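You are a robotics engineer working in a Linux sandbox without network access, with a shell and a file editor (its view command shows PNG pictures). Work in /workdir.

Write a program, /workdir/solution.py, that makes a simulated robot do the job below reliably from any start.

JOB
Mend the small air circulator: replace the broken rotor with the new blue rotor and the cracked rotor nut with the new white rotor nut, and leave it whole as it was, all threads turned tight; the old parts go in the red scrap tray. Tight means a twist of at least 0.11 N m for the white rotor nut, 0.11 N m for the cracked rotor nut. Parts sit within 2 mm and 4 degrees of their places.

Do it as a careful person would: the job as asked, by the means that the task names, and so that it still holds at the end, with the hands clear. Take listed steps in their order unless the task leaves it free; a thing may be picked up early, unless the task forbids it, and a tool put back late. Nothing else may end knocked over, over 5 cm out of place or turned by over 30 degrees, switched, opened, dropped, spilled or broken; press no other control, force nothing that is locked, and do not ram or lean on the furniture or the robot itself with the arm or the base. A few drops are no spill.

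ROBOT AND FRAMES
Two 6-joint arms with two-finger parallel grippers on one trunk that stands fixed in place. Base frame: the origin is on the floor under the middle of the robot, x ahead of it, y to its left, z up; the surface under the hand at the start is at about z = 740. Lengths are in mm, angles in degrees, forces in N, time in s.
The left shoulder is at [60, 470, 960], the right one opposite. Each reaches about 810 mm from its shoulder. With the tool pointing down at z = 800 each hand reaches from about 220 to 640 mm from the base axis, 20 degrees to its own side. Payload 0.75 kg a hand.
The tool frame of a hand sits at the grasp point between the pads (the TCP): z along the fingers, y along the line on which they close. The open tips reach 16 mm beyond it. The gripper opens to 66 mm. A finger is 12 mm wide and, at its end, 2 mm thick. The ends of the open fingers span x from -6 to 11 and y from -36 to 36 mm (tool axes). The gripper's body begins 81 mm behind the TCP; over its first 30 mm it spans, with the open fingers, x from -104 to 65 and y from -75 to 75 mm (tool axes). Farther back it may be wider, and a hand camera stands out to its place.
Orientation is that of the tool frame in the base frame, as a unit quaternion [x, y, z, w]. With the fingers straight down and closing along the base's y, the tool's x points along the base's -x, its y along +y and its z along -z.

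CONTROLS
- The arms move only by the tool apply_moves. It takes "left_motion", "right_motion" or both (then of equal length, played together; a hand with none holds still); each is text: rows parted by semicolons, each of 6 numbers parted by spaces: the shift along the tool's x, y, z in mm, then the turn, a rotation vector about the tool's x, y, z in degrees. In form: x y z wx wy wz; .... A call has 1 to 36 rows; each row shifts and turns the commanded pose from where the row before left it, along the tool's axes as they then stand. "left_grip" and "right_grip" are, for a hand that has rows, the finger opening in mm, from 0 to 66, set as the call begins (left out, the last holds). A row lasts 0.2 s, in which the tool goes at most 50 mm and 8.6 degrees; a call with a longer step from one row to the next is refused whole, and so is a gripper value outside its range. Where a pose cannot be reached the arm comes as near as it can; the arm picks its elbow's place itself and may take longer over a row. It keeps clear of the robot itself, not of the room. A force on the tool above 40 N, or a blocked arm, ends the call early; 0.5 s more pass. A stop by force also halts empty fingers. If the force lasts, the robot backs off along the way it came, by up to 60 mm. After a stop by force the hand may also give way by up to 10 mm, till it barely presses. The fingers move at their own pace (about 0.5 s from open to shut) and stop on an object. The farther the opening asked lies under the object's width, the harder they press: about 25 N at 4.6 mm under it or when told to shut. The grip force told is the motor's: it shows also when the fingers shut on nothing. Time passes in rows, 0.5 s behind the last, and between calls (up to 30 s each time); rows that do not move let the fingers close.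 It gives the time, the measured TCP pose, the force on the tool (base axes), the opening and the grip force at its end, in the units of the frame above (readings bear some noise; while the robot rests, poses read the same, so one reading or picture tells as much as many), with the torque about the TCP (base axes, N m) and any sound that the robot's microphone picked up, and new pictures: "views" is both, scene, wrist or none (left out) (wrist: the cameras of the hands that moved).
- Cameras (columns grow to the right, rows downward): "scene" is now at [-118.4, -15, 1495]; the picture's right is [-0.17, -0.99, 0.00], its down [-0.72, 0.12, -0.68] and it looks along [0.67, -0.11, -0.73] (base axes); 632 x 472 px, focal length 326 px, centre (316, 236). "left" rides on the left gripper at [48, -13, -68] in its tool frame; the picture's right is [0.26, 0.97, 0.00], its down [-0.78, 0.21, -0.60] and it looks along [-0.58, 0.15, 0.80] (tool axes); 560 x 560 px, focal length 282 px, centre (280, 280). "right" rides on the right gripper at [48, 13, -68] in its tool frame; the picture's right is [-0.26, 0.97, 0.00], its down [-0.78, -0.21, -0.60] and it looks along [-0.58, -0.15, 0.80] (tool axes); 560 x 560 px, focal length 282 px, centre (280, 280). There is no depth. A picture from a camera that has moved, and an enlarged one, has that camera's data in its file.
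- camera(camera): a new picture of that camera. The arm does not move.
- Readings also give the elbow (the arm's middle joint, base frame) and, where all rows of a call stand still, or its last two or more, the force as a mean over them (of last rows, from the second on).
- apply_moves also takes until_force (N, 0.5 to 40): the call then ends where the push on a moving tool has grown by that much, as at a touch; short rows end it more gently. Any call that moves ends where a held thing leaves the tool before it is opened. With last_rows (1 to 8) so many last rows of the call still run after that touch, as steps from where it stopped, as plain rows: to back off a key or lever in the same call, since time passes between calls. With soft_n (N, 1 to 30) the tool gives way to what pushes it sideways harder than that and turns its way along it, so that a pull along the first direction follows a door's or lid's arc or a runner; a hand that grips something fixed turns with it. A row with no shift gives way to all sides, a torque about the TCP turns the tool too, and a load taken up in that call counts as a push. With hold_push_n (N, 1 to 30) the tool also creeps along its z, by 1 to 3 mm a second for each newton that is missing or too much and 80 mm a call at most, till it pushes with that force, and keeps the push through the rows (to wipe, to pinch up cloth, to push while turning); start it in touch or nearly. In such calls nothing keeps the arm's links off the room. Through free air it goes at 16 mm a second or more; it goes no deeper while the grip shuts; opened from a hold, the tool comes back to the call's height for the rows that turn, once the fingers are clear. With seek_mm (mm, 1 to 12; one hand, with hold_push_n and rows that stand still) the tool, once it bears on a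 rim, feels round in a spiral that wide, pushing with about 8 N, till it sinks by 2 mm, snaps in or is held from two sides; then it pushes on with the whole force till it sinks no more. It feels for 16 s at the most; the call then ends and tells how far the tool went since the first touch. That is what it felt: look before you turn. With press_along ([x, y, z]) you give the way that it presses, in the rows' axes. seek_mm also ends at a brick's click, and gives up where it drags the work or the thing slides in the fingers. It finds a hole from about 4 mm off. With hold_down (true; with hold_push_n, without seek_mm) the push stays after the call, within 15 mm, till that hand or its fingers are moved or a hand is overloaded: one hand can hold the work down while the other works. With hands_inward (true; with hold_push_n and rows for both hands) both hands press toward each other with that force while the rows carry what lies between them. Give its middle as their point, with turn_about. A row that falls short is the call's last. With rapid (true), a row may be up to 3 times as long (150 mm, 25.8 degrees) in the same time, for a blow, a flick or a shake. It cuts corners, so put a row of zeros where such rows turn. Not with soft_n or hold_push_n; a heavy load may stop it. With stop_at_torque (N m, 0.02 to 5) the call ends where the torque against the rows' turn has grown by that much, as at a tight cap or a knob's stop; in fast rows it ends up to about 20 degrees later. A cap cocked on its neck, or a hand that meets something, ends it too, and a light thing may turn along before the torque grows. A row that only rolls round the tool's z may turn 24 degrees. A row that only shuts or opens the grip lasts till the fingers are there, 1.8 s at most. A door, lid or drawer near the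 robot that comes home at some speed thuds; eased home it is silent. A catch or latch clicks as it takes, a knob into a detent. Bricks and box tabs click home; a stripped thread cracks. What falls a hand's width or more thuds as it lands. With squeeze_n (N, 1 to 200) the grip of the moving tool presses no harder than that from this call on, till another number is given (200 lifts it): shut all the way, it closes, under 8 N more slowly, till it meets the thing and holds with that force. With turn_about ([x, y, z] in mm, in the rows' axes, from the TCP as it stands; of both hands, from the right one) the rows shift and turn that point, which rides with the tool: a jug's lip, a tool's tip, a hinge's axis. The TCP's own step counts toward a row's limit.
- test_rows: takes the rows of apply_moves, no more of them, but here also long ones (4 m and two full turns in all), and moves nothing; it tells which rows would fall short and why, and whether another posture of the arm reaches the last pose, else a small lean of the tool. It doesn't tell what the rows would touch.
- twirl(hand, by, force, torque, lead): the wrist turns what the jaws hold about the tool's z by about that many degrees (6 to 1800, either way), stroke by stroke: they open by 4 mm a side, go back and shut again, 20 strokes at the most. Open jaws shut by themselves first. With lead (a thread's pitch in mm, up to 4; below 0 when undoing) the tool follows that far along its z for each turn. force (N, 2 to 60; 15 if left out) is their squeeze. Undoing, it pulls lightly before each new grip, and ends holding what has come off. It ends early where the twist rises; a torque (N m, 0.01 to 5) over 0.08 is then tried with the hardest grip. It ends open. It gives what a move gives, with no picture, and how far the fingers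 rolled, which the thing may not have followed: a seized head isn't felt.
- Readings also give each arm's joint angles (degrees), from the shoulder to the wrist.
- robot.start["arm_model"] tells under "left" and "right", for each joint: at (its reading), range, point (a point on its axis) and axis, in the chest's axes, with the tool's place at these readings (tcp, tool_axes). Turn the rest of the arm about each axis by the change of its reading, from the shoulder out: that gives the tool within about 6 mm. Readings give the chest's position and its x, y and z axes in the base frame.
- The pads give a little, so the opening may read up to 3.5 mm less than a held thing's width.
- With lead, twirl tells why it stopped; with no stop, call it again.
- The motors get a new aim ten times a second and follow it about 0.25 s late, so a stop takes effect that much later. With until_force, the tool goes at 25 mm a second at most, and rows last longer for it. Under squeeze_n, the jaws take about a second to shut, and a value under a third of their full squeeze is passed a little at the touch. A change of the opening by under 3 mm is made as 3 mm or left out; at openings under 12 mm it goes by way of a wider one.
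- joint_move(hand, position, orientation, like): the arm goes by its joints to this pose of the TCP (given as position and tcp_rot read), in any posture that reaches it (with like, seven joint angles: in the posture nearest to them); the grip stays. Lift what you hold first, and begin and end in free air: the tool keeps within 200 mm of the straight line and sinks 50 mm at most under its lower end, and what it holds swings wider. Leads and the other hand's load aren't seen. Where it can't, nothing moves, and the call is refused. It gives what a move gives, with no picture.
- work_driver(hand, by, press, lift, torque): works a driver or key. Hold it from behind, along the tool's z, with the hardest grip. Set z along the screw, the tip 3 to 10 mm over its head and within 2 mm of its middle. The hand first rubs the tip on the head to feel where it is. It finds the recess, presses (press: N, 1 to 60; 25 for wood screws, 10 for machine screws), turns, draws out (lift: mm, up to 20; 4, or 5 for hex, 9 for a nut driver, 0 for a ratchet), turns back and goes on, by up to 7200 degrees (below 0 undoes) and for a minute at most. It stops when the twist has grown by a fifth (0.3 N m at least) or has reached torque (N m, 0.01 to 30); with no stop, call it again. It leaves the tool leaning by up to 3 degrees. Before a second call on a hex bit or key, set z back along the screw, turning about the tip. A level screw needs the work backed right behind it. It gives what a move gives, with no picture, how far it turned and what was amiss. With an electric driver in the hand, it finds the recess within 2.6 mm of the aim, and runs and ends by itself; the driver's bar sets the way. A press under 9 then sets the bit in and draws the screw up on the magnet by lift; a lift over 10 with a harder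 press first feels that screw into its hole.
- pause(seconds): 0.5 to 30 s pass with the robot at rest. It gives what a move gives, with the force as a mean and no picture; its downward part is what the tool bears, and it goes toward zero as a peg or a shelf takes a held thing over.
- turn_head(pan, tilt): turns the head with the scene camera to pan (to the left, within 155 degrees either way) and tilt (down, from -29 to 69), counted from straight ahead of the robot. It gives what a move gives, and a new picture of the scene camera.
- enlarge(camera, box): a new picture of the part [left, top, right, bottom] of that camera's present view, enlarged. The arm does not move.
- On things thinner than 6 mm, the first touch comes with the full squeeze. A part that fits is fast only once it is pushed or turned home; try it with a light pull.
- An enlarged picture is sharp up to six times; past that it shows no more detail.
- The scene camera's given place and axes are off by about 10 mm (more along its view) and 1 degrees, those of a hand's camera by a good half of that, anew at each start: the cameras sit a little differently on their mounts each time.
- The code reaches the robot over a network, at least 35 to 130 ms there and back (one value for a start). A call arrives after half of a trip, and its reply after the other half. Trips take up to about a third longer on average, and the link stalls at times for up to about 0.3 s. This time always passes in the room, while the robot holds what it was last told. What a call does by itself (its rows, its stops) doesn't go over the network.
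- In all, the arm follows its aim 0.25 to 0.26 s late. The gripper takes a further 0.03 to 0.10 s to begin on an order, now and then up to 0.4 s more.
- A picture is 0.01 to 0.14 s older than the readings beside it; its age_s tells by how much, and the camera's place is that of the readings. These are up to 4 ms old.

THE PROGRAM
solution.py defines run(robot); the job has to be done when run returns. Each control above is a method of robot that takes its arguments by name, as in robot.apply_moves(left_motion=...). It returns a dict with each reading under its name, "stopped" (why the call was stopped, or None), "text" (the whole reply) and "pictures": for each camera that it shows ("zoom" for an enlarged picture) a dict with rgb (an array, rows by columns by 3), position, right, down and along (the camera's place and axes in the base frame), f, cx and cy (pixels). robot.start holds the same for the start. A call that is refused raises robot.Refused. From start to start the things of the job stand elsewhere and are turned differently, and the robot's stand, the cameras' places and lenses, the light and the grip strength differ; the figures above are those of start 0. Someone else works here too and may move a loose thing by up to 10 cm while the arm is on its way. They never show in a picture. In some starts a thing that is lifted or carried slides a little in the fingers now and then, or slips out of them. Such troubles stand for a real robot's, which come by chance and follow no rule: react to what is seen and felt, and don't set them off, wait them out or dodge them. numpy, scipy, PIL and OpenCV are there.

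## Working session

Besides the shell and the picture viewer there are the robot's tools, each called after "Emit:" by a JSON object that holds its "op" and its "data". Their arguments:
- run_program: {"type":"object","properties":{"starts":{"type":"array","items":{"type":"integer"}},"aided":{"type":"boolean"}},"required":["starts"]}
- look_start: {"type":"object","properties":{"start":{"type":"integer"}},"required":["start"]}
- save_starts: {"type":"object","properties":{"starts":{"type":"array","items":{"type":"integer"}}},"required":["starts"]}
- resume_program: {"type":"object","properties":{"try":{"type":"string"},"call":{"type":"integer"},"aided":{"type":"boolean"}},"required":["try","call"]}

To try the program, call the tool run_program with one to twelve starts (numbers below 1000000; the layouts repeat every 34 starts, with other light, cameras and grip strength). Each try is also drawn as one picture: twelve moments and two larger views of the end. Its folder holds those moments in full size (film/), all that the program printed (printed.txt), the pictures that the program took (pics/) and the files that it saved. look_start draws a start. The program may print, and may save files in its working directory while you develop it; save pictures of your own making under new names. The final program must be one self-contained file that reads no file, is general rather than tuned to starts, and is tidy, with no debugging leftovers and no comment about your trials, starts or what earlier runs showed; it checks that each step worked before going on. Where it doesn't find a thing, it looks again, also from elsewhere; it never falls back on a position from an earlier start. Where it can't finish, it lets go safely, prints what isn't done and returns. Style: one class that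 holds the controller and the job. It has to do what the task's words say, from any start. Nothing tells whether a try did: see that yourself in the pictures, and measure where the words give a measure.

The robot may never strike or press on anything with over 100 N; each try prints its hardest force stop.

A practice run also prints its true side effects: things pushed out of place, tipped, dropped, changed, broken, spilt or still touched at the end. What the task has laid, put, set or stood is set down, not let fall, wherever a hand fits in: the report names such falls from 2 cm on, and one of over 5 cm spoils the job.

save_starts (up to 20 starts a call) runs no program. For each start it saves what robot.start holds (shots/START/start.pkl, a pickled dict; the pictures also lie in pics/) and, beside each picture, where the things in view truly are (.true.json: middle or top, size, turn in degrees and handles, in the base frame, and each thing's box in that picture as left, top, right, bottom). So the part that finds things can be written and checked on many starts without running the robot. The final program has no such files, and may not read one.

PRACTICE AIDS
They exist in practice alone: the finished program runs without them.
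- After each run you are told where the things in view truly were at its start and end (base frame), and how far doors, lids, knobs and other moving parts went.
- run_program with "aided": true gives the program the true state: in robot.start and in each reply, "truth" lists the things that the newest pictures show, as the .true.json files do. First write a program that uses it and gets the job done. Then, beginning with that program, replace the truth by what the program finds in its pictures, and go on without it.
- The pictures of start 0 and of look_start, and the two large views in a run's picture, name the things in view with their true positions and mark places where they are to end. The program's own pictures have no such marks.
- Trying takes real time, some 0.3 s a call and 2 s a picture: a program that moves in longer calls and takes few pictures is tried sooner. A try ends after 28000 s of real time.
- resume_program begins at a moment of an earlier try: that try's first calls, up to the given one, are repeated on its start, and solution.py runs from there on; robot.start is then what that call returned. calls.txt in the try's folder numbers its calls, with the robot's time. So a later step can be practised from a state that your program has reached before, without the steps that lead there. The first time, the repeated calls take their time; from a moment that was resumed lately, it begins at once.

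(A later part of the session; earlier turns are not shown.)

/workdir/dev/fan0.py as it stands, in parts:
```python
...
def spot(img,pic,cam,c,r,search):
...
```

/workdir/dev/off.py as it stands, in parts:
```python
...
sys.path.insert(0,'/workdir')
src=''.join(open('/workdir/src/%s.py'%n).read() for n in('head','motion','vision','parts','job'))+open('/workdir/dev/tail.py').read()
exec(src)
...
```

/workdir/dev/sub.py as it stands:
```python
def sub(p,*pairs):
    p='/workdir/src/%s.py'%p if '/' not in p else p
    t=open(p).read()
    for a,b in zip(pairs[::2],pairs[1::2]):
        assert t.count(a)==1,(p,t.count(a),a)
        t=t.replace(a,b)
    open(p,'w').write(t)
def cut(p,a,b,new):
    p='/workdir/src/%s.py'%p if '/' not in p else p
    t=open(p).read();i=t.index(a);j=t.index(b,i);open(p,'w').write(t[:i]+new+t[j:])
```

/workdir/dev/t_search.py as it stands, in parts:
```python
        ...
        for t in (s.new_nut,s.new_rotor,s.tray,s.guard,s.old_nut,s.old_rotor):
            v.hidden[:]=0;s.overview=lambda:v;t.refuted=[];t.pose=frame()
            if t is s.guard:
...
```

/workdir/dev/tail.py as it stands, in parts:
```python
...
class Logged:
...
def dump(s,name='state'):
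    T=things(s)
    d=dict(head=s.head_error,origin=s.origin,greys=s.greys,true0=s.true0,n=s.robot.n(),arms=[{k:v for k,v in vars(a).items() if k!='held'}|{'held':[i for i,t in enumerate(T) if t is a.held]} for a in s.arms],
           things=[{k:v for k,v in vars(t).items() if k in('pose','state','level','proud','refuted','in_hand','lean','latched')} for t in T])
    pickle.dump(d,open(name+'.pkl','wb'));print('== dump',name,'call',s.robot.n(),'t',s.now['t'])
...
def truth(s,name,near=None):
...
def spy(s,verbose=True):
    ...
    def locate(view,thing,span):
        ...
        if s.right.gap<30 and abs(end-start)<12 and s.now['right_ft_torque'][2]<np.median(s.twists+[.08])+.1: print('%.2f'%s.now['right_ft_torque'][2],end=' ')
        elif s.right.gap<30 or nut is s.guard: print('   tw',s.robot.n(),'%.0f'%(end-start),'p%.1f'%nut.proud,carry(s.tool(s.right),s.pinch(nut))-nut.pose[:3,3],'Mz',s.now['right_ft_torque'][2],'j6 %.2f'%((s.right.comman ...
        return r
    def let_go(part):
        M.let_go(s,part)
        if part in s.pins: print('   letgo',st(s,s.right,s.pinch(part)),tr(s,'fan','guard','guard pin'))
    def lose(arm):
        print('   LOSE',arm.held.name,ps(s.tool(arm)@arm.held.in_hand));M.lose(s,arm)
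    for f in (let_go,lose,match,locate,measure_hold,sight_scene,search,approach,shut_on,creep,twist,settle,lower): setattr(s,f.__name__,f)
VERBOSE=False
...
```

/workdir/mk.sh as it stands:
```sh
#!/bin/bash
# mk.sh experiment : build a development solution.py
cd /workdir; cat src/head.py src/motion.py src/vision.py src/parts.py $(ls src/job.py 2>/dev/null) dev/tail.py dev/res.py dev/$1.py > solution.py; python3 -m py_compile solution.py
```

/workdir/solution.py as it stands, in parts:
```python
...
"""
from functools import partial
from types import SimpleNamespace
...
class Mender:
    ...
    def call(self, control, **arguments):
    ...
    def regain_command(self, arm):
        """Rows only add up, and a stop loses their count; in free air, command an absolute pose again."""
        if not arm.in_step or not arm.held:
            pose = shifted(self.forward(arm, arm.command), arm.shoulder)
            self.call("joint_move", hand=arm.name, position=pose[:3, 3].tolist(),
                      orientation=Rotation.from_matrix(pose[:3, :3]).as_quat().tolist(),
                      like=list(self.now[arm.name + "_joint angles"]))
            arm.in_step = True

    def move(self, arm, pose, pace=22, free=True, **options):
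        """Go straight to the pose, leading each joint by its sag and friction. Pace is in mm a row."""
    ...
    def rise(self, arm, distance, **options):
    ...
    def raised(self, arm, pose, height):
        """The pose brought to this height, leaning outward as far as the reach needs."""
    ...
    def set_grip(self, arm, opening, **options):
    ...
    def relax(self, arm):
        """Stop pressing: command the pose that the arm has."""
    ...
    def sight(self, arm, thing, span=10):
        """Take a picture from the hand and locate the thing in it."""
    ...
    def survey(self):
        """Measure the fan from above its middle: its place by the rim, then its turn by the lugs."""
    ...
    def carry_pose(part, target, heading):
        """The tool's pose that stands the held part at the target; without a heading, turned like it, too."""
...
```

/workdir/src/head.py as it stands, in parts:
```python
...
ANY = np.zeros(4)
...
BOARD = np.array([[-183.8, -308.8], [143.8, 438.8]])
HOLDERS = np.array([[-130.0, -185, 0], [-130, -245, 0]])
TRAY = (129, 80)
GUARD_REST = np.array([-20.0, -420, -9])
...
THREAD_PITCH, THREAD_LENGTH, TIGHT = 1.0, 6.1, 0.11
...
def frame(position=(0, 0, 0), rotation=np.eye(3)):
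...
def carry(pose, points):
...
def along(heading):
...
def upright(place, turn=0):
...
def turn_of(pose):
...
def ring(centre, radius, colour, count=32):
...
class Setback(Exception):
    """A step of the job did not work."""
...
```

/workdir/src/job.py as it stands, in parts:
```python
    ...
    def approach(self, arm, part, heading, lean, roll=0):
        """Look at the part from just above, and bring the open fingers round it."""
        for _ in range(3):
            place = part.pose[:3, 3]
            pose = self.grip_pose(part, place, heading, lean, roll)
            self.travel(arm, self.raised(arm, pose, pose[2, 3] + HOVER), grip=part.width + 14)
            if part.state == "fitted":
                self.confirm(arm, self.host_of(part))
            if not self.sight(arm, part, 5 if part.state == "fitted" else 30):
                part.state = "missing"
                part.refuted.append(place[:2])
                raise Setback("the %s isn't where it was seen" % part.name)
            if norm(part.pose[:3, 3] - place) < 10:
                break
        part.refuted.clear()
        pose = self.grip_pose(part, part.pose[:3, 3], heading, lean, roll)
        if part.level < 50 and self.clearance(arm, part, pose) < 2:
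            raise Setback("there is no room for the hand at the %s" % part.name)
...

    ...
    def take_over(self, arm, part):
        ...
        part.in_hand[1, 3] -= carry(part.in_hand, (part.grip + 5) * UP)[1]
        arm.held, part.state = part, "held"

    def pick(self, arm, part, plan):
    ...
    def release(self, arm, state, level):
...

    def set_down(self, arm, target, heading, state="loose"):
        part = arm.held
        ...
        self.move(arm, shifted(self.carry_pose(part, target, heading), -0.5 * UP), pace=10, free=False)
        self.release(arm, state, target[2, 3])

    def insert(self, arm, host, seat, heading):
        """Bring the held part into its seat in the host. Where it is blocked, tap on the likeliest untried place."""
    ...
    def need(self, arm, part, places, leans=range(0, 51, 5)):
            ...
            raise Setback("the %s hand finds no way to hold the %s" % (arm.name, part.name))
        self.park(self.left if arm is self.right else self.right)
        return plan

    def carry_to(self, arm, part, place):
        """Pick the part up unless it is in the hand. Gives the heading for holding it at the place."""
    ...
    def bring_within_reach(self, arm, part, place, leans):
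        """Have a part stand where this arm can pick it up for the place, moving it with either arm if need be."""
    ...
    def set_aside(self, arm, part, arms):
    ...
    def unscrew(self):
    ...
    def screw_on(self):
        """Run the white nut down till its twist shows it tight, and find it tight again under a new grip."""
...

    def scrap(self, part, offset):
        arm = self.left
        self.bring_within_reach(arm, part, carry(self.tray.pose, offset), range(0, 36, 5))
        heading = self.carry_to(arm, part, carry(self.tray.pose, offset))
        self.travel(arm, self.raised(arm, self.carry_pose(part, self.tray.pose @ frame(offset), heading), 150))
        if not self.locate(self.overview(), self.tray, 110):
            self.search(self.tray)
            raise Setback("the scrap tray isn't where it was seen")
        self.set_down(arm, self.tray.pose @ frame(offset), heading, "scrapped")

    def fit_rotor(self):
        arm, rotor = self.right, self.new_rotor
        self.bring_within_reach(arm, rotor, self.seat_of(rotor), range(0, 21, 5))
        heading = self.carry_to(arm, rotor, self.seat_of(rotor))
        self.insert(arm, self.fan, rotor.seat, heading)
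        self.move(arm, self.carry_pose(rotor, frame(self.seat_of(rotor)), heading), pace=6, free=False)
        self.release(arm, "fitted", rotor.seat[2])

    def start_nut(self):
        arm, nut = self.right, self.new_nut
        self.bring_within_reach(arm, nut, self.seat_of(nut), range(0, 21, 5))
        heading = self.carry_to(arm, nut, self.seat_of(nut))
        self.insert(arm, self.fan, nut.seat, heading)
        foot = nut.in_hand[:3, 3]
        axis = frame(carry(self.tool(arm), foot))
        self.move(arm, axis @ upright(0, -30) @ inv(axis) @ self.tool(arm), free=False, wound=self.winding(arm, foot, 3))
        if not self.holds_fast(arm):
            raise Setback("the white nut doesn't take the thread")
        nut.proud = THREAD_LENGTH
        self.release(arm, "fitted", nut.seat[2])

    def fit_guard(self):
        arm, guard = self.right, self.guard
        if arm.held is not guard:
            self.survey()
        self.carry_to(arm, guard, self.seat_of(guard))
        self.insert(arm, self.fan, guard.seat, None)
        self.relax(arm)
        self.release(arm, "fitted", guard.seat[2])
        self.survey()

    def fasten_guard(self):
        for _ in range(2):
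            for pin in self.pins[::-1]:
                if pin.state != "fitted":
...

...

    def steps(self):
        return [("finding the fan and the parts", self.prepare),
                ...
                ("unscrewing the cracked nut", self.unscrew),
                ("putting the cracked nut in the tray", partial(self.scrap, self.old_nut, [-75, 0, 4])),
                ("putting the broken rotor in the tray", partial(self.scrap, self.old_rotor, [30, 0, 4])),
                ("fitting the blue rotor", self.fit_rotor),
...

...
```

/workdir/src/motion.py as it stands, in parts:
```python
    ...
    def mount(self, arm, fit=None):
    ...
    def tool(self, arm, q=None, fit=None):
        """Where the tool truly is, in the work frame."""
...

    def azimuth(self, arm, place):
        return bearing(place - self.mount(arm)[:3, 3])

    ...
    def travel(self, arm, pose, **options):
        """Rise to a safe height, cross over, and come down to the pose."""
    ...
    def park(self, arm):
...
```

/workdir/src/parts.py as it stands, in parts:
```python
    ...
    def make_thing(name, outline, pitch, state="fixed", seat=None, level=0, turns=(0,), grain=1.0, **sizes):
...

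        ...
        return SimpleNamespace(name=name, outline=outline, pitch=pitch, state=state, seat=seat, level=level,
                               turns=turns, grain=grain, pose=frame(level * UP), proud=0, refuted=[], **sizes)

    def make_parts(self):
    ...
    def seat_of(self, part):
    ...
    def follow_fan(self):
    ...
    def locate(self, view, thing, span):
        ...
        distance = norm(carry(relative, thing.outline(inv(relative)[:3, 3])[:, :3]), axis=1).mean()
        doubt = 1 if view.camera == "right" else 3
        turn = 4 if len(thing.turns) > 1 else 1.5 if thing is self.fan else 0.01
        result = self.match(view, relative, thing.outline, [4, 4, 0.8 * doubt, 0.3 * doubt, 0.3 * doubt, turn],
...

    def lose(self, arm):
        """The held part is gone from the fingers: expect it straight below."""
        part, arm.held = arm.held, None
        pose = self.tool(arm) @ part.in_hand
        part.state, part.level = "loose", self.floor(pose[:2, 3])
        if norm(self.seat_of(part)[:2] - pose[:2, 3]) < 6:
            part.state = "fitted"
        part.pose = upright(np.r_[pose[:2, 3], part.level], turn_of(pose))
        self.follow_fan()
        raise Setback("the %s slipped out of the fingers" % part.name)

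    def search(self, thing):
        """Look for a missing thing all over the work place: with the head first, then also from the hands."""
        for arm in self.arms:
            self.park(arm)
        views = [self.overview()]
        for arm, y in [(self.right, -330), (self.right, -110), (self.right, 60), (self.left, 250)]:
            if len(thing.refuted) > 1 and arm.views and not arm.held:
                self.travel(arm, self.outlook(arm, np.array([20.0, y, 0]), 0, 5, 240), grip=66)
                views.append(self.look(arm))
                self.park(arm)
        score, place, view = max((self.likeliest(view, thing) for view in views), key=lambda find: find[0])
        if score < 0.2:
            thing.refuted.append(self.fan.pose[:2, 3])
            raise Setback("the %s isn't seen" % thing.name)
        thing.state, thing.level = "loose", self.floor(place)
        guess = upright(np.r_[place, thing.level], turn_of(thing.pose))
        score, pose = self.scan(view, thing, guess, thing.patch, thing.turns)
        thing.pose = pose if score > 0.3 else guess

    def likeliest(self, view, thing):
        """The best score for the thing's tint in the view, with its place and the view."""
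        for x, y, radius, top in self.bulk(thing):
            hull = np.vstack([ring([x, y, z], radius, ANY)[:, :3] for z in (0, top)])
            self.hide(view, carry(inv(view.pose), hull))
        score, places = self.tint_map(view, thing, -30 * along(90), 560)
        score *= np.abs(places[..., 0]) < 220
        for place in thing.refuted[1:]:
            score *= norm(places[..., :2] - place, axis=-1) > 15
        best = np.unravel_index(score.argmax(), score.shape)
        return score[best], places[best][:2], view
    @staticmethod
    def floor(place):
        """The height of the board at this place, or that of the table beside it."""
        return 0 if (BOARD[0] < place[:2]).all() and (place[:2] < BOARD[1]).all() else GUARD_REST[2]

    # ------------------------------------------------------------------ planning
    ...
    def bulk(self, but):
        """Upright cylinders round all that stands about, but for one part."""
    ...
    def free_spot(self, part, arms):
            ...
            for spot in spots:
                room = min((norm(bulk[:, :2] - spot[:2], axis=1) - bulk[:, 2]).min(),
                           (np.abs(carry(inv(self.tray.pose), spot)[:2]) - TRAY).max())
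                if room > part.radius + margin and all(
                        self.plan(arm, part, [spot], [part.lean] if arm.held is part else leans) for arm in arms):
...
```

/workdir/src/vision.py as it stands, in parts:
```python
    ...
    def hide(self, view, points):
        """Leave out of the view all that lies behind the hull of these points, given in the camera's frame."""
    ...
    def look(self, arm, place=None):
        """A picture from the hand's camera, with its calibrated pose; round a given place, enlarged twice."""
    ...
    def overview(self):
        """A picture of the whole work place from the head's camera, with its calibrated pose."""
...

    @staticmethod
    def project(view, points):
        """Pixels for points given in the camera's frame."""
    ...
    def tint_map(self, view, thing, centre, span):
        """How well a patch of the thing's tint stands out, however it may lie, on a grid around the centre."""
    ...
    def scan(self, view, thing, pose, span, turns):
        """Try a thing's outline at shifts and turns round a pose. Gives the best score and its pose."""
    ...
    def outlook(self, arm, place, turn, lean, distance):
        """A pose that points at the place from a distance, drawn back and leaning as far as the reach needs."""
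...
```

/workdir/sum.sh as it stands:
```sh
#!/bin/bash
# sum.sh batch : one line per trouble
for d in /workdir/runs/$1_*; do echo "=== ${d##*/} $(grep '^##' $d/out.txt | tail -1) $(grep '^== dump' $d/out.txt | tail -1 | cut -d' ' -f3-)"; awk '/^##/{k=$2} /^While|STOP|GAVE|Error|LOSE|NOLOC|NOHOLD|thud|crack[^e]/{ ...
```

View /workdir/pics/m.png

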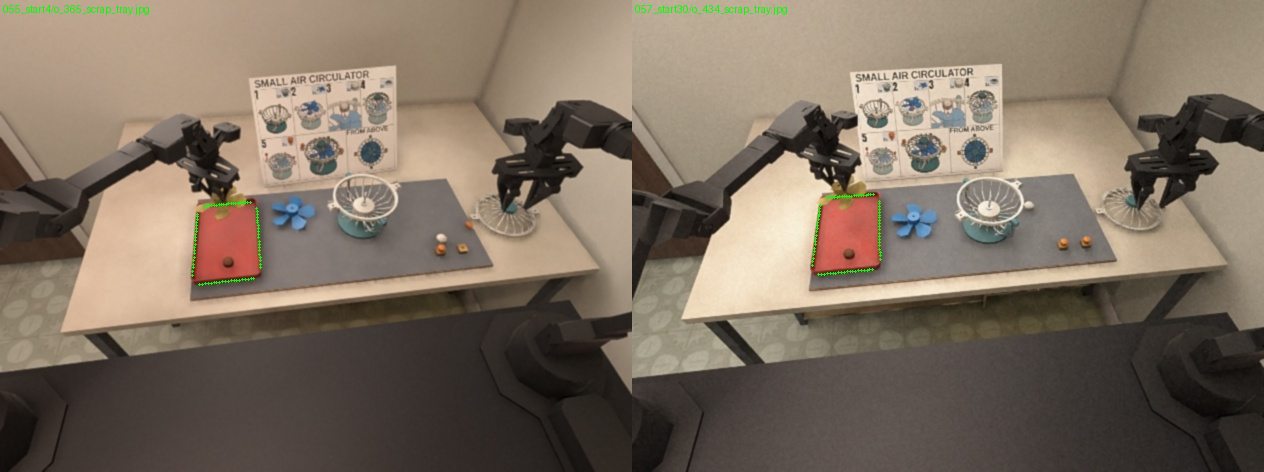

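```bash
cd /workdir && cat > /tmp/e5.py <<'EOF'
exec(open('/workdir/dev/sub.py').read())
cut('parts','    def lose(','    @staticmethod\n    def floor','''    def lose(self, arm):
        """The held part is gone from the fingers: expect it straight below."""
        part, arm.held = arm.held, None
        pose = self.tool(arm) @ part.in_hand
        part.state = "fitted" if norm(self.seat_of(part)[:2] - pose[:2, 3]) < 8 else "missing"
        part.pose, part.shaken = upright(pose[:3, 3] * [1, 1, 0], turn_of(pose)), True
        part.proud = THREAD_LENGTH * (part in (self.old_nut, self.new_nut))
        self.follow_fan()
        raise Setback("the %s slipped out of the fingers" % part.name)

    def search(self, thing):
        """Look for a missing thing with the head and from a hand where it last was; then from the hands all over."""
        places = [thing.pose[:3, 3] * [1, 1, 0]] if thing.seen else []
        if len(thing.refuted) > 1:
            places += [np.array([20.0, y, 0]) for y in (-380, -130, 100, 330)]
        views = []
        for place in places:
            for arm in sorted(self.arms, key=lambda arm: norm(place - self.mount(arm)[:3, 3])):
                if arm.views and not arm.held:
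                    self.park(self.other(arm))
                    self.travel(arm, self.outlook(arm, place, 0, 0, 220), grip=66)
                    views.append(self.look(arm))
                    break
        for arm in self.arms:
            self.park(arm)
        score, place, view = max((self.likeliest(view, thing) for view in views + [self.overview()]),
                                 key=lambda find: find[0])
        if score < 0.15:
            thing.refuted.append(self.fan.pose[:2, 3])
            raise Setback("the %s isn't seen" % thing.name)
        thing.state, thing.level, thing.seen = "loose", self.floor(place), True
        guess = upright(np.r_[place, thing.level], turn_of(thing.pose))
        score, pose = self.scan(view, thing, guess, thing.patch, thing.turns)
        thing.pose = pose if score > 0.3 else guess

    def likeliest(self, view, thing):
        """The best score for the thing's tint in the view, with its place and the view."""
        for x, y, radius, top in self.bulk(thing):
            hull = np.vstack([ring([x, y, 0], 0.8 * radius, ANY), ring([x, y, top], radius + 2, ANY)])
            self.hide(view, carry(inv(view.pose), hull[:, :3]))
        score, places = self.tint_map(view, thing, -30 * along(90), 560)
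        places = places[..., :2]
        on_board = ((BOARD[0] < places) & (places < BOARD[1])).all(-1)
        near = thing.seen & (norm(places - thing.pose[:2, 3], axis=-1) < 130)
        score *= (np.abs(places[..., 0]) < 220) * (0.2 + 0.4 * near + 0.4 * (on_board | (thing is self.guard)))
        for place in thing.refuted[1:]:
            score *= norm(places - place, axis=-1) > 15
        best = np.unravel_index(score.argmax(), score.shape)
        return score[best] / (1 if thing.seen else 0.6), places[best], view

''')
sub('parts','proud=0, refuted=[], **sizes)','''proud=0, refuted=[],
                               seen=state != "missing", shaken=False, **sizes)''',
'''        doubt = 1 if view.camera == "right" else 3
''','''        doubt = 8 if thing.shaken else 1 if view.camera == "right" else 3
''','''    def floor(place):
        """The height of the board at this place, or that of the table beside it."""
        return 0 if (BOARD[0] < place[:2]).all() and (place[:2] < BOARD[1]).all() else GUARD_REST[2]
''','''    def floor(self, place):
        """The height of the tray's floor at this place, or the board's, or that of the table beside it."""
        if self.tray.seen and self.beside_tray(place) < 0:
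            return TRAY_FLOOR
        return 0 if (BOARD[0] < place[:2]).all() and (place[:2] < BOARD[1]).all() else GUARD_REST[2]

    def beside_tray(self, place):
        """How far a place lies outside the tray's rim."""
        return (np.abs(carry(inv(self.tray.pose), np.r_[place[:2], 0])[:2]) - TRAY).max()
''','''    @staticmethod
    def floor''','''    def floor''',
'''                room = min((norm(bulk[:, :2] - spot[:2], axis=1) - bulk[:, 2]).min(),
                           (np.abs(carry(inv(self.tray.pose), spot)[:2]) - TRAY).max())
''','''                room = min((norm(bulk[:, :2] - spot[:2], axis=1) - bulk[:, 2]).min(), self.beside_tray(spot))
''')
sub('head','TRAY = (129, 80)','TRAY, TRAY_FLOOR = (129, 80), 4')
sub('motion','''    def azimuth(self''','''    def other(self, arm):
        return self.left if arm is self.right else self.right

    def azimuth(self''')
sub('job','self.park(self.left if arm is self.right else self.right)','self.park(self.other(arm))',
'[-75, 0, 4]','[-75, 0, TRAY_FLOOR]','[30, 0, 4]','[30, 0, TRAY_FLOOR]',
'''        arm.held, part.state = part, "held"
''','''        arm.held, part.state, part.shaken = part, "held", False
''')
sub('/workdir/dev/t_search.py',"t.refuted=[];t.pose=frame()","t.refuted=[];t.pose=frame();t.seen=False")
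sub('/workdir/dev/tail.py',"'lean','latched')","'lean','latched','seen','shaken','width')")
EOF
python3 /tmp/e5.py; python3 dev/t_search.py '05[57]'; ./mk.sh y2
```

```text
white rotor nut 31 [0.44 0.65 0.71] [  1.     2.24 567.17] [  2.55   4.3  569.48] [('057_start30', [142.0, 326.0]), ('057_start30', [142.0, 418.0])]
blue rotor 31 [0.32 0.41 0.46] [ 9.49 18.44 28.07] [0.   2.   7.62] []
scrap tray 31 [0.33 0.63 0.66] [ 2.83 20.88 42.43] [ 2.    4.47 12.17] []
guard 31 [0.34 0.61 0.65] [  1.     2.   575.11] [  1.     2.   571.78] [('055_start4', [200.0, 48.0]), ('057_start30', [-16.000000000000004, -412.0]), ('057_start30', [194.0, 116.0])]
cracked rotor nut absent 16 [0.02 0.05 0.28] [0. 0. 0.] [0. 0. 0.] [('055_start4', [-66.0, -290.0]), ('057_start4', [-102.0, -290.0])]
broken rotor absent 31 [0.   0.01 0.39] [0. 0. 0.] [0. 0. 0.] [('055_start0', [68.0, 398.0]), ('055_start17', [90.0, 414.0]), ('055_start4', [110.0, 320.0])]
cracked rotor nut 15 [0.59 0.63 0.65] [2.24 4.12 6.08] [2.24 4.12 6.08] []
```

```bash
cd /workdir && cat > /tmp/e6.py <<'EOF'
exec(open('/workdir/dev/sub.py').read())
sub('parts','((BOARD[0] < places) & (places < BOARD[1])).all(-1)','((BOARD[0] + 12 < places) & (places < BOARD[1] - 12)).all(-1)')
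sub('motion','''            self.call("joint_move", hand=arm.name, position=pose[:3, 3].tolist(),
                      orientation=Rotation.from_matrix(pose[:3, :3]).as_quat().tolist(),
                      like=list(self.now[arm.name + "_joint angles"]))
            arm.in_step = True
''','''            with suppress(Setback):
                self.call("joint_move", hand=arm.name, position=pose[:3, 3].tolist(),
                          orientation=Rotation.from_matrix(pose[:3, :3]).as_quat().tolist(),
                          like=list(self.now[arm.name + "_joint angles"]))
                arm.in_step = True
''')
sub('head','from functools','from contextlib import suppress\nfrom functools')
sub('job','''                part.state = "missing"
                part.refuted.append(place[:2])
''','''                if part.shaken or part.state != "fitted":
                    part.state = "missing"
                    part.refuted.append(place[:2])
                part.shaken = True
''')
cut('job','    def scrap(','    def start_nut(','''    def scrap(self, part, offset):
        """Lay an old part in the tray with the left hand, and see that it is there."""
        arm = self.left
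        if part is self.old_nut:
            self.unscrew()
        if part.state == "missing":
            self.search(part)
        if part.level != TRAY_FLOOR or part.state == "held":
            self.bring_within_reach(arm, part, carry(self.tray.pose, offset), range(0, 36, 5))
            heading = self.carry_to(arm, part, carry(self.tray.pose, offset))
            self.travel(arm, self.raised(arm, self.carry_pose(part, self.tray.pose @ frame(offset), heading), 150))
            self.find_tray()
            self.set_down(arm, self.tray.pose @ frame(offset), heading)
        self.check_tray([part])

    def find_tray(self):
        view = self.overview()
        if not self.locate(view, self.tray, 110):
            self.search(self.tray)
            raise Setback("the scrap tray isn't where it was seen")
        return view

    def check_tray(self, parts):
        self.park(self.left)
        view = self.find_tray()
        for part in parts:
            score, places = self.tint_map(view, part, self.tray.pose[:3, 3], 140)
            best = np.unravel_index(score.argmax(), score.shape)
            part.state = "scrapped" if score[best] > 0.15 and self.beside_tray(places[best]) < -8 else "missing"
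            if part.state == "missing":
                raise Setback("the %s isn't seen in the tray" % part.name)

    def fit_rotor(self):
        arm, rotor = self.right, self.new_rotor
        self.bring_within_reach(arm, rotor, self.seat_of(rotor), range(0, 21, 5))
        heading = self.carry_to(arm, rotor, self.seat_of(rotor))
        self.insert(arm, self.fan, rotor.seat, heading)
        self.move(arm, self.carry_pose(rotor, frame(self.seat_of(rotor)), heading), pace=6, free=False)
        self.release(arm, "fitted", rotor.seat[2])
        self.check_seat(rotor)

    def check_seat(self, part):
        """Look from above the fan whether the part sits right down in its place."""
        self.survey()
        part.shaken = not self.sight(self.right, part, 4) or norm(part.pose[:3, 3] - self.seat_of(part)) > 2.5
        if part.shaken:
            raise Setback("the %s isn't seen sitting in its place" % part.name)

    def fit_nut(self):
        if self.new_nut.state != "fitted":
            self.start_nut()
        self.screw_on()
        self.check_seat(self.new_nut)

''')
cut('job','    def fit_guard(','    def fasten_guard(','''    def fit_guard(self):
        """The guard in the hand hides the fan, so the fan is measured first."""
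        arm, guard = self.right, self.guard
        if arm.held is guard:
            self.set_down(arm, frame(GUARD_REST), None)
        self.survey()
        self.carry_to(arm, guard, self.seat_of(guard))
        self.insert(arm, self.fan, guard.seat, None)
        self.relax(arm)
        self.release(arm, "fitted", guard.seat[2])
        self.check_seat(guard)

''')
t=open('/workdir/src/job.py').read();t=t[:t.index('    def steps(self)')]+'''    def check_all(self):
        """Look once more at the closed fan and the tray, and bring the hands clear."""
        for part, offset in self.scrap_places():
            if part.state != "scrapped":
                self.scrap(part, offset)
        self.check_seat(self.guard)
        self.park(self.right)
        self.check_tray([self.old_nut, self.old_rotor])

    def scrap_places(self):
        return [(self.old_nut, [-75, 0, TRAY_FLOOR]), (self.old_rotor, [30, 0, TRAY_FLOOR])]

    def steps(self):
        return [("finding the fan and the parts", self.prepare),
                ("taking off the guard", self.lay_guard_aside),
                *[("putting the %s in the tray" % part.name, partial(self.scrap, part, offset))
                  for part, offset in self.scrap_places()],
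                ("fitting the blue rotor", self.fit_rotor),
                ("screwing the white nut on tight", self.fit_nut),
                ("fitting the guard", self.fit_guard),
                ("pressing the guard pins home", self.fasten_guard),
                ("checking the work", self.check_all)]

    # ------------------------------------------------------------------ the job

    def withdraw(self):
        """Stop pressing and bring both hands clear of the work."""
        for arm in self.arms:
            if self.tool(arm)[2, 3] < 150:
                self.relax(arm)
                if not arm.held and arm.gap > 5:
                    self.set_grip(arm, min(arm.gap + 5, 66))
                self.rise(arm, 40)
        for arm in self.arms:
            self.park(arm)

    def recover(self):
        """After a setback, draw back and see whether the fan still stands where it did."""
        self.withdraw()
        if self.right.views:
            before = self.fan.pose
            if self.locate(self.overview(), self.rim, 110) and norm((self.fan.pose - before)[:2, 3]) < 8:
                self.fan.pose = before
                self.follow_fan()
            if not self.right.held:
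                self.survey()

    def attempt(self, name, step):
        for tries in range(6):
            try:
                if tries:
                    self.recover()
                step()
                return True
            except (Setback, ValueError, cv2.error) as setback:
                print("While %s: %s." % (name, setback))
        return False

    def give_up(self):
        """Set down whatever is in the hands, and bring them clear."""
        with suppress(Setback):
            self.withdraw()
        for arm in self.arms:
            with suppress(Setback):
                if arm.held is self.guard:
                    self.set_down(arm, frame(GUARD_REST), None)
                elif arm.held:
                    self.set_aside(arm, arm.held, [arm])
            with suppress(Setback):
                self.park(arm)

    def run(self):
        steps = self.steps()
        for k, (name, step) in enumerate(steps):
            if not self.attempt(name, step):
                self.give_up()
                print("Not done: %s." % "; ".join(name for name, _ in steps[k:]))
                return
        print("The air circulator is mended.")
'''
open('/workdir/src/job.py','w').write(t)
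sub('job','def set_down(self, arm, target, heading, state="loose"):','def set_down(self, arm, target, heading):','self.release(arm, state, target[2, 3])','self.release(arm, "loose", target[2, 3])')
sub('/workdir/dev/tail.py',"    def lose(arm):","""    def tint_map(view,t,centre,span):
        r=M.tint_map(s,view,t,centre,span)
        if span<200: print('   tint',t.name,'%.2f'%r[0].max(),r[1].reshape(-1,3)[r[0].argmax()],'T',truth(s,t.name))
        return r
    def lose(arm):""","(let_go,","(tint_map,let_go,")
EOF
python3 /tmp/e6.py; ./mk.sh y2; python3 -m pyflakes solution.py 2>/dev/null | head
```

```text
(no output)
```

Emit:
{"op": "run_program", "data": {"starts": [7,30,20,1,17,4], "aided": true}}

```text
start 7: the program ran to its end; ended at 274 s after 183 calls; force stops 0; side effects: none; picture: runs/062_start7/film.png
truly, at the start (base frame, mm): blue rotor middle [520.0, 139.0, 763.0], turned -90.0 degrees; front guard middle [470.0, -35.0, 864.0], turned -90.0 degrees; white rotor nut middle [310.0, -227.0, 758.0], turned 81.0 degrees; guard pin middle [470.0, 57.0, 854.0], turned -90.0 degrees; guard pin middle [470.0, -127.0, 854.0], turned -90.0 degrees; broken rotor middle [463.0, -38.0, 835.0], turned -90.0 degrees; cracked rotor nut middle [470.0, -35.0, 858.0], turned -90.0 degrees; red scrap tray top [450.0, 319.0, 753.0], turned -90.0 degrees; small fan body middle [470.0, -35.0, 804.0], turned -90.0 degrees; fan parts board middle [450.0, 30.0, 750.0], turned -90.0 degrees; red scrap tray middle [450.0, 319.0, 760.0], turned -90.0 degrees
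truly, at the end (base frame, mm): blue rotor middle [520.0, 139.0, 763.0], turned -90.0 degrees; front guard middle [471.0, -34.0, 867.0], turned -41.0 degrees; white rotor nut middle [310.0, -227.0, 758.0], turned 81.0 degrees; guard pin middle [402.0, 28.0, 855.0], turned -52.0 degrees; guard pin middle [541.0, -94.0, 861.0], turned -42.0 degrees; broken rotor middle [466.0, -41.0, 835.0], turned -50.0 degrees; cracked rotor nut middle [470.0, -34.0, 858.0], turned -42.0 degrees; red scrap tray top [450.0, 319.0, 753.0], turned -90.0 degrees; small fan body middle [470.0, -34.0, 804.0], turned -42.0 degrees; fan parts board middle [450.0, 30.0, 750.0], turned -90.0 degrees; small air circulator leaflet middle [767.0, -82.0, 873.0], turned -81.0 degrees; red scrap tray middle [450.0, 319.0, 760.0], turned -90.0 degrees

start 30: the program ran to its end; ended at 1551 s after 1099 calls; force stops 0; side effects: none; picture: runs/062_start30/film.png
truly, at the start (base frame, mm): blue rotor middle [568.0, -2.0, 763.0], turned -4.0 degrees; front guard middle [570.0, -185.0, 864.0], turned -90.0 degrees; white rotor nut middle [586.0, -320.0, 758.0], turned 122.0 degrees; guard pin middle [570.0, -277.0, 854.0], turned -90.0 degrees; broken rotor middle [563.0, -188.0, 835.0], turned -90.0 degrees; cracked rotor nut middle [570.0, -185.0, 858.0], turned -90.0 degrees; red scrap tray top [550.0, 169.0, 753.0], turned -90.0 degrees; small fan body middle [570.0, -185.0, 804.0], turned -90.0 degrees; fan parts board middle [550.0, -120.0, 750.0], turned -90.0 degrees; red scrap tray middle [550.0, 169.0, 760.0], turned -90.0 degrees
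truly, at the end (base frame, mm): blue rotor middle [574.0, -195.0, 835.0], turned -136.0 degrees; front guard middle [576.0, -193.0, 864.0], turned -88.0 degrees; white rotor nut middle [576.0, -193.0, 858.0], turned 44.0 degrees; guard pin middle [572.0, -101.0, 854.0], turned -147.0 degrees; guard pin middle [579.0, -285.0, 854.0], turned -142.0 degrees; broken rotor middle [578.0, 158.0, 767.0], turned -3.0 degrees; cracked rotor nut middle [474.0, 166.0, 762.0], turned 91.0 degrees; red scrap tray top [550.0, 169.0, 753.0], turned -90.0 degrees; small fan body middle [576.0, -193.0, 804.0], turned -88.0 degrees; red scrap tray middle [550.0, 169.0, 760.0], turned -90.0 degrees

start 20: the program ran to its end; ended at 1144 s after 728 calls; force stops 0; side effects: none; picture: runs/062_start20/film.png
truly, at the start (base frame, mm): blue rotor middle [499.0, 98.0, 763.0], turned -90.0 degrees; front guard middle [470.0, -85.0, 864.0], turned -90.0 degrees; white rotor nut middle [335.0, -107.0, 758.0], turned -148.0 degrees; guard pin middle [470.0, 7.0, 854.0], turned -90.0 degrees; guard pin middle [470.0, -177.0, 854.0], turned -90.0 degrees; broken rotor middle [463.0, -88.0, 835.0], turned -90.0 degrees; red scrap tray top [450.0, 269.0, 753.0], turned -90.0 degrees; small fan body middle [470.0, -85.0, 804.0], turned -90.0 degrees; fan parts board middle [450.0, -20.0, 750.0], turned -90.0 degrees; red scrap tray middle [450.0, 269.0, 760.0], turned -90.0 degrees
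truly, at the end (base frame, mm): blue rotor middle [464.0, -89.0, 835.0], turned -171.0 degrees; front guard middle [467.0, -88.0, 864.0], turned -89.0 degrees; white rotor nut middle [467.0, -88.0, 858.0], turned -161.0 degrees; guard pin middle [466.0, 4.0, 854.0], turned -79.0 degrees; guard pin middle [468.0, -180.0, 854.0], turned -99.0 degrees; broken rotor middle [475.0, 255.0, 767.0], turned -27.0 degrees; cracked rotor nut middle [373.0, 265.0, 762.0], turned 123.0 degrees; red scrap tray top [450.0, 269.0, 753.0], turned -90.0 degrees; red scrap tray middle [450.0, 269.0, 760.0], turned -90.0 degrees

start 1: the program ran to its end; ended at 1247 s after 854 calls; force stops 0; side effects: none; picture: runs/062_start1/film.png
truly, at the start (base frame, mm): blue rotor middle [470.0, 89.0, 763.0], turned -90.0 degrees; front guard middle [420.0, -85.0, 864.0], turned -90.0 degrees; white rotor nut middle [379.0, -235.0, 758.0], turned -95.0 degrees; guard pin middle [420.0, 7.0, 854.0], turned -90.0 degrees; guard pin middle [420.0, -177.0, 854.0], turned -90.0 degrees; broken rotor middle [413.0, -88.0, 835.0], turned -90.0 degrees; cracked rotor nut middle [420.0, -85.0, 858.0], turned -90.0 degrees; red scrap tray top [400.0, 269.0, 753.0], turned -90.0 degrees; fan parts board middle [400.0, -20.0, 750.0], turned -90.0 degrees; small fan body middle [420.0, -85.0, 804.0], turned -90.0 degrees; red scrap tray middle [400.0, 269.0, 760.0], turned -90.0 degrees; small air circulator leaflet middle [699.0, -115.0, 873.0], turned -93.0 degrees
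truly, at the end (base frame, mm): blue rotor middle [410.0, -73.0, 835.0], turned -154.0 degrees; front guard middle [413.0, -71.0, 864.0], turned -88.0 degrees; white rotor nut middle [413.0, -72.0, 858.0], turned -60.0 degrees; guard pin middle [410.0, 20.0, 854.0], turned -76.0 degrees; guard pin middle [416.0, -164.0, 854.0], turned 58.0 degrees; broken rotor middle [430.0, 254.0, 767.0], turned -43.0 degrees; cracked rotor nut middle [329.0, 265.0, 762.0], turned 32.0 degrees; red scrap tray top [400.0, 269.0, 753.0], turned -90.0 degrees; red scrap tray middle [400.0, 269.0, 760.0], turned -90.0 degrees

start 17: the program ran to its end; ended at 1123 s after 703 calls; force stops 0; side effects: none; picture: runs/062_start17/film.png
truly, at the start (base frame, mm): blue rotor middle [570.0, -11.0, 763.0], turned -90.0 degrees; front guard middle [520.0, -185.0, 864.0], turned -90.0 degrees; white rotor nut middle [387.0, -115.0, 758.0], turned 53.0 degrees; guard pin middle [520.0, -93.0, 854.0], turned -90.0 degrees; guard pin middle [520.0, -277.0, 854.0], turned -90.0 degrees; broken rotor middle [513.0, -188.0, 835.0], turned -90.0 degrees; cracked rotor nut middle [520.0, -185.0, 858.0], turned -90.0 degrees; red scrap tray top [500.0, 169.0, 753.0], turned -90.0 degrees; small fan body middle [520.0, -185.0, 804.0], turned -90.0 degrees; red scrap tray middle [500.0, 169.0, 760.0], turned -90.0 degrees; fan parts board middle [500.0, -120.0, 750.0], turned -90.0 degrees; small air circulator leaflet middle [823.0, -193.0, 873.0], turned -98.0 degrees
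truly, at the end (base frame, mm): blue rotor middle [518.0, -191.0, 835.0], turned -113.0 degrees; front guard middle [520.0, -189.0, 864.0], turned -77.0 degrees; guard pin middle [503.0, -96.0, 859.0], turned -70.0 degrees; guard pin middle [541.0, -278.0, 855.0], turned -88.0 degrees; broken rotor middle [526.0, 158.0, 767.0], turned -27.0 degrees; cracked rotor nut middle [427.0, 163.0, 762.0], turned 11.0 degrees; red scrap tray top [500.0, 169.0, 753.0], turned -90.0 degrees; small fan body middle [520.0, -188.0, 804.0], turned -77.0 degrees; fan parts board middle [500.0, -120.0, 750.0], turned -90.0 degrees; small air circulator leaflet middle [823.0, -193.0, 873.0], turned -98.0 degrees; red scrap tray middle [500.0, 169.0, 760.0], turned -90.0 degrees

start 4: the program ran to its end; ended at 260 s after 173 calls; force stops 0; side effects: sf pin0 is still touched; picture: runs/062_start4/film.png
truly, at the start (base frame, mm): blue rotor middle [570.0, -61.0, 763.0], turned -90.0 degrees; front guard middle [520.0, -235.0, 864.0], turned -90.0 degrees; white rotor nut middle [428.0, -437.0, 758.0], turned -89.0 degrees; guard pin middle [520.0, -327.0, 854.0], turned -90.0 degrees; broken rotor middle [513.0, -238.0, 835.0], turned -90.0 degrees; cracked rotor nut middle [520.0, -235.0, 858.0], turned -90.0 degrees; red scrap tray top [500.0, 119.0, 753.0], turned -90.0 degrees; red scrap tray middle [500.0, 119.0, 760.0], turned -90.0 degrees; small fan body middle [520.0, -235.0, 804.0], turned -90.0 degrees; fan parts board middle [500.0, -170.0, 750.0], turned -90.0 degrees
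truly, at the end (base frame, mm): blue rotor middle [570.0, -61.0, 763.0], turned -90.0 degrees; front guard middle [520.0, -231.0, 864.0], turned -92.0 degrees; white rotor nut middle [428.0, -437.0, 758.0], turned -89.0 degrees; guard pin middle [524.0, -138.0, 861.0], turned -88.0 degrees; broken rotor middle [513.0, -235.0, 835.0], turned -92.0 degrees; cracked rotor nut middle [520.0, -232.0, 858.0], turned -92.0 degrees; red scrap tray top [500.0, 119.0, 753.0], turned -90.0 degrees; small fan body middle [520.0, -232.0, 804.0], turned -92.0 degrees; fan parts board middle [500.0, -170.0, 750.0], turned -90.0 degrees; small air circulator leaflet middle [807.0, -190.0, 873.0], turned -86.0 degrees; red scrap tray middle [500.0, 119.0, 760.0], turned -90.0 degrees
```

```bash
cd /workdir && ./sum.sh 062
```

```text
=== 062_start1 ## 8 checking the work s09 call 854 t 1246.5
 [1] 172 NOLOC fan h12 s0.23 o0 [8.3 -9.4 0.1] y24.3 t0.0 T [4, -4, -7] y24 t9
 [1] While taking off the guard: the fan isn't seen where it should be.
 [1] 236 NOLOC fan h11 s0.21 o1 [5.4 -2.3 0.2] y25.4 t0.0 T [0, 3, -8] y25 t10
 [1] While taking off the guard: the fan isn't seen where it should be.
=== 062_start17 ## 6 fitting the guard s06 call 582 t 950.6
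 [6] 589 NOLOC guard h66 s0.49 o2 [-20. -420. -8.2] y-0.0 t0.2 T [-21, -421, -9] y0 t0
 [6] While fitting the guard: the guard isn't where it was seen.
 [6] 645 NOLOC guard h59 s0.44 o9 [2.3 -1.1 96.4] y10.9 t0.1 T [0, -4, 94] y13 t0
 [6] While fitting the guard: the guard isn't seen sitting in its place.
 [6] 658 NOLOC guard h69 s0.51 o1 [1.5 -1.3 97.5] y11.4 t0.9 T [0, -4, 94] y13 t0
 [6] While fitting the guard: the guard isn't where it was seen.
 [6] 664 NOLOC fan's rim h39 s0.28 o2 [3.3 -0. -0.7] y13.7 t0.3 T [0, -3, 0] y13 t0
 [6] 667 NOLOC fan's rim h39 s0.28 o1 [3.5 0.4 -0.3] y13.7 t0.2 T [0, -3, 0] y13 t0
 [6] 670 NOLOC fan's rim h69 s0.52 o14 [1. -5.5 2.6] y13.7 t0.5 T [0, -3, 0] y13 t0
 [6] 673 NOLOC fan's rim h59 s0.45 o7 [1.9 -6. 1.9] y13.7 t0.3 T [0, -3, 0] y13 t0
 [6] While fitting the guard: the fan isn't seen where it should be.
 [6] 679 NOLOC fan's rim h41 s0.30 o2 [3.5 -0. -0.6] y13.7 t0.3 T [0, -3, 0] y13 t0
 [6] 682 NOLOC fan's rim h43 s0.32 o2 [3.2 -0. -1. ] y13.7 t0.2 T [0, -3, 0] y13 t0
 [6] 685 NOLOC fan's rim h71 s0.54 o10 [1.3 -5.6 2.4] y13.7 t0.4 T [0, -3, 0] y13 t0
=== 062_start20 ## 8 checking the work s09 call 728 t 1144.1
 [2] While putting the cracked rotor nut in the tray: the fingers met something on the way to the cracked rotor nut.
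=== 062_start30 ## 8 checking the work s09 call 1099 t 1550.7
 [1] 238 NOLOC fan h9 s0.16 o0 [10.9 -6.4 0. ] y44.9 t0.0 T [4, -3, -9] y45 t10
 [1] While taking off the guard: the fan isn't seen where it should be.
 [1] While taking off the guard: the guard pin doesn't come loose.
 [1] While taking off the guard: the guard pin doesn't come loose.
=== 062_start4 ## 1 taking off the guard s01 call 61 t 124.0
 [1] if not s.attempt(name,noisy): print('GAVE UP');return
 [1] AttributeError: 'types.SimpleNamespace' object has no attribute 'lean'
=== 062_start7 ## 1 taking off the guard s01 call 61 t 116.9
 [1] 101 NOLOC fan's rim h70 s0.70 o27 [4.3 1.5 3.2] y34.6 t1.0 T [0, 1, 0] y48 t0
 [1] 104 NOLOC fan's rim h28 s0.27 o2 [9.4 1.7 -0.4] y34.6 t0.3 T [0, 1, 0] y48 t0
 [1] 110 NOLOC fan's rim h39 s0.38 o3 [2.9 2.8 0.9] y49.0 t0.4 T [0, 1, 0] y48 t0
 [1] While taking off the guard: the fan isn't seen where it should be.
 [1] 116 NOLOC fan's rim h74 s0.71 o27 [4. 1.7 3. ] y49.0 t1.1 T [0, 1, 0] y48 t0
 [1] 122 NOLOC fan's rim h63 s0.62 o26 [3.6 1.1 2.7] y49.8 t1.1 T [0, 1, 0] y48 t0
 [1] While taking off the guard: the fan's rim isn't seen where it should be.
 [1] 128 NOLOC fan's rim h72 s0.71 o27 [4.1 1.6 3. ] y49.8 t1.1 T [0, 1, 0] y48 t0
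 [1] 131 NOLOC fan's rim h40 s0.40 o3 [2.6 2.8 1. ] y49.8 t0.4 T [0, 1, 0] y48 t0
 [1] 134 NOLOC fan's rim h40 s0.38 o5 [2.8 3. 1.1] y49.8 t0.5 T [0, 1, 0] y48 t0
 [1] 137 NOLOC fan's rim h37 s0.38 o3 [2.7 3. 0.9] y49.8 t0.3 T [0, 1, 0] y48 t0
 [1] While taking off the guard: the fan isn't seen where it should be.
 [1] 144 NOLOC fan's rim h39 s0.38 o5 [2.9 2.9 1. ] y49.8 t0.6 T [0, 1, 0] y48 t0
 [1] 147 NOLOC fan's rim h67 s0.68 o30 [4.1 1.4 3.1] y49.8 t1.2 T [0, 1, 0] y48 t0
```

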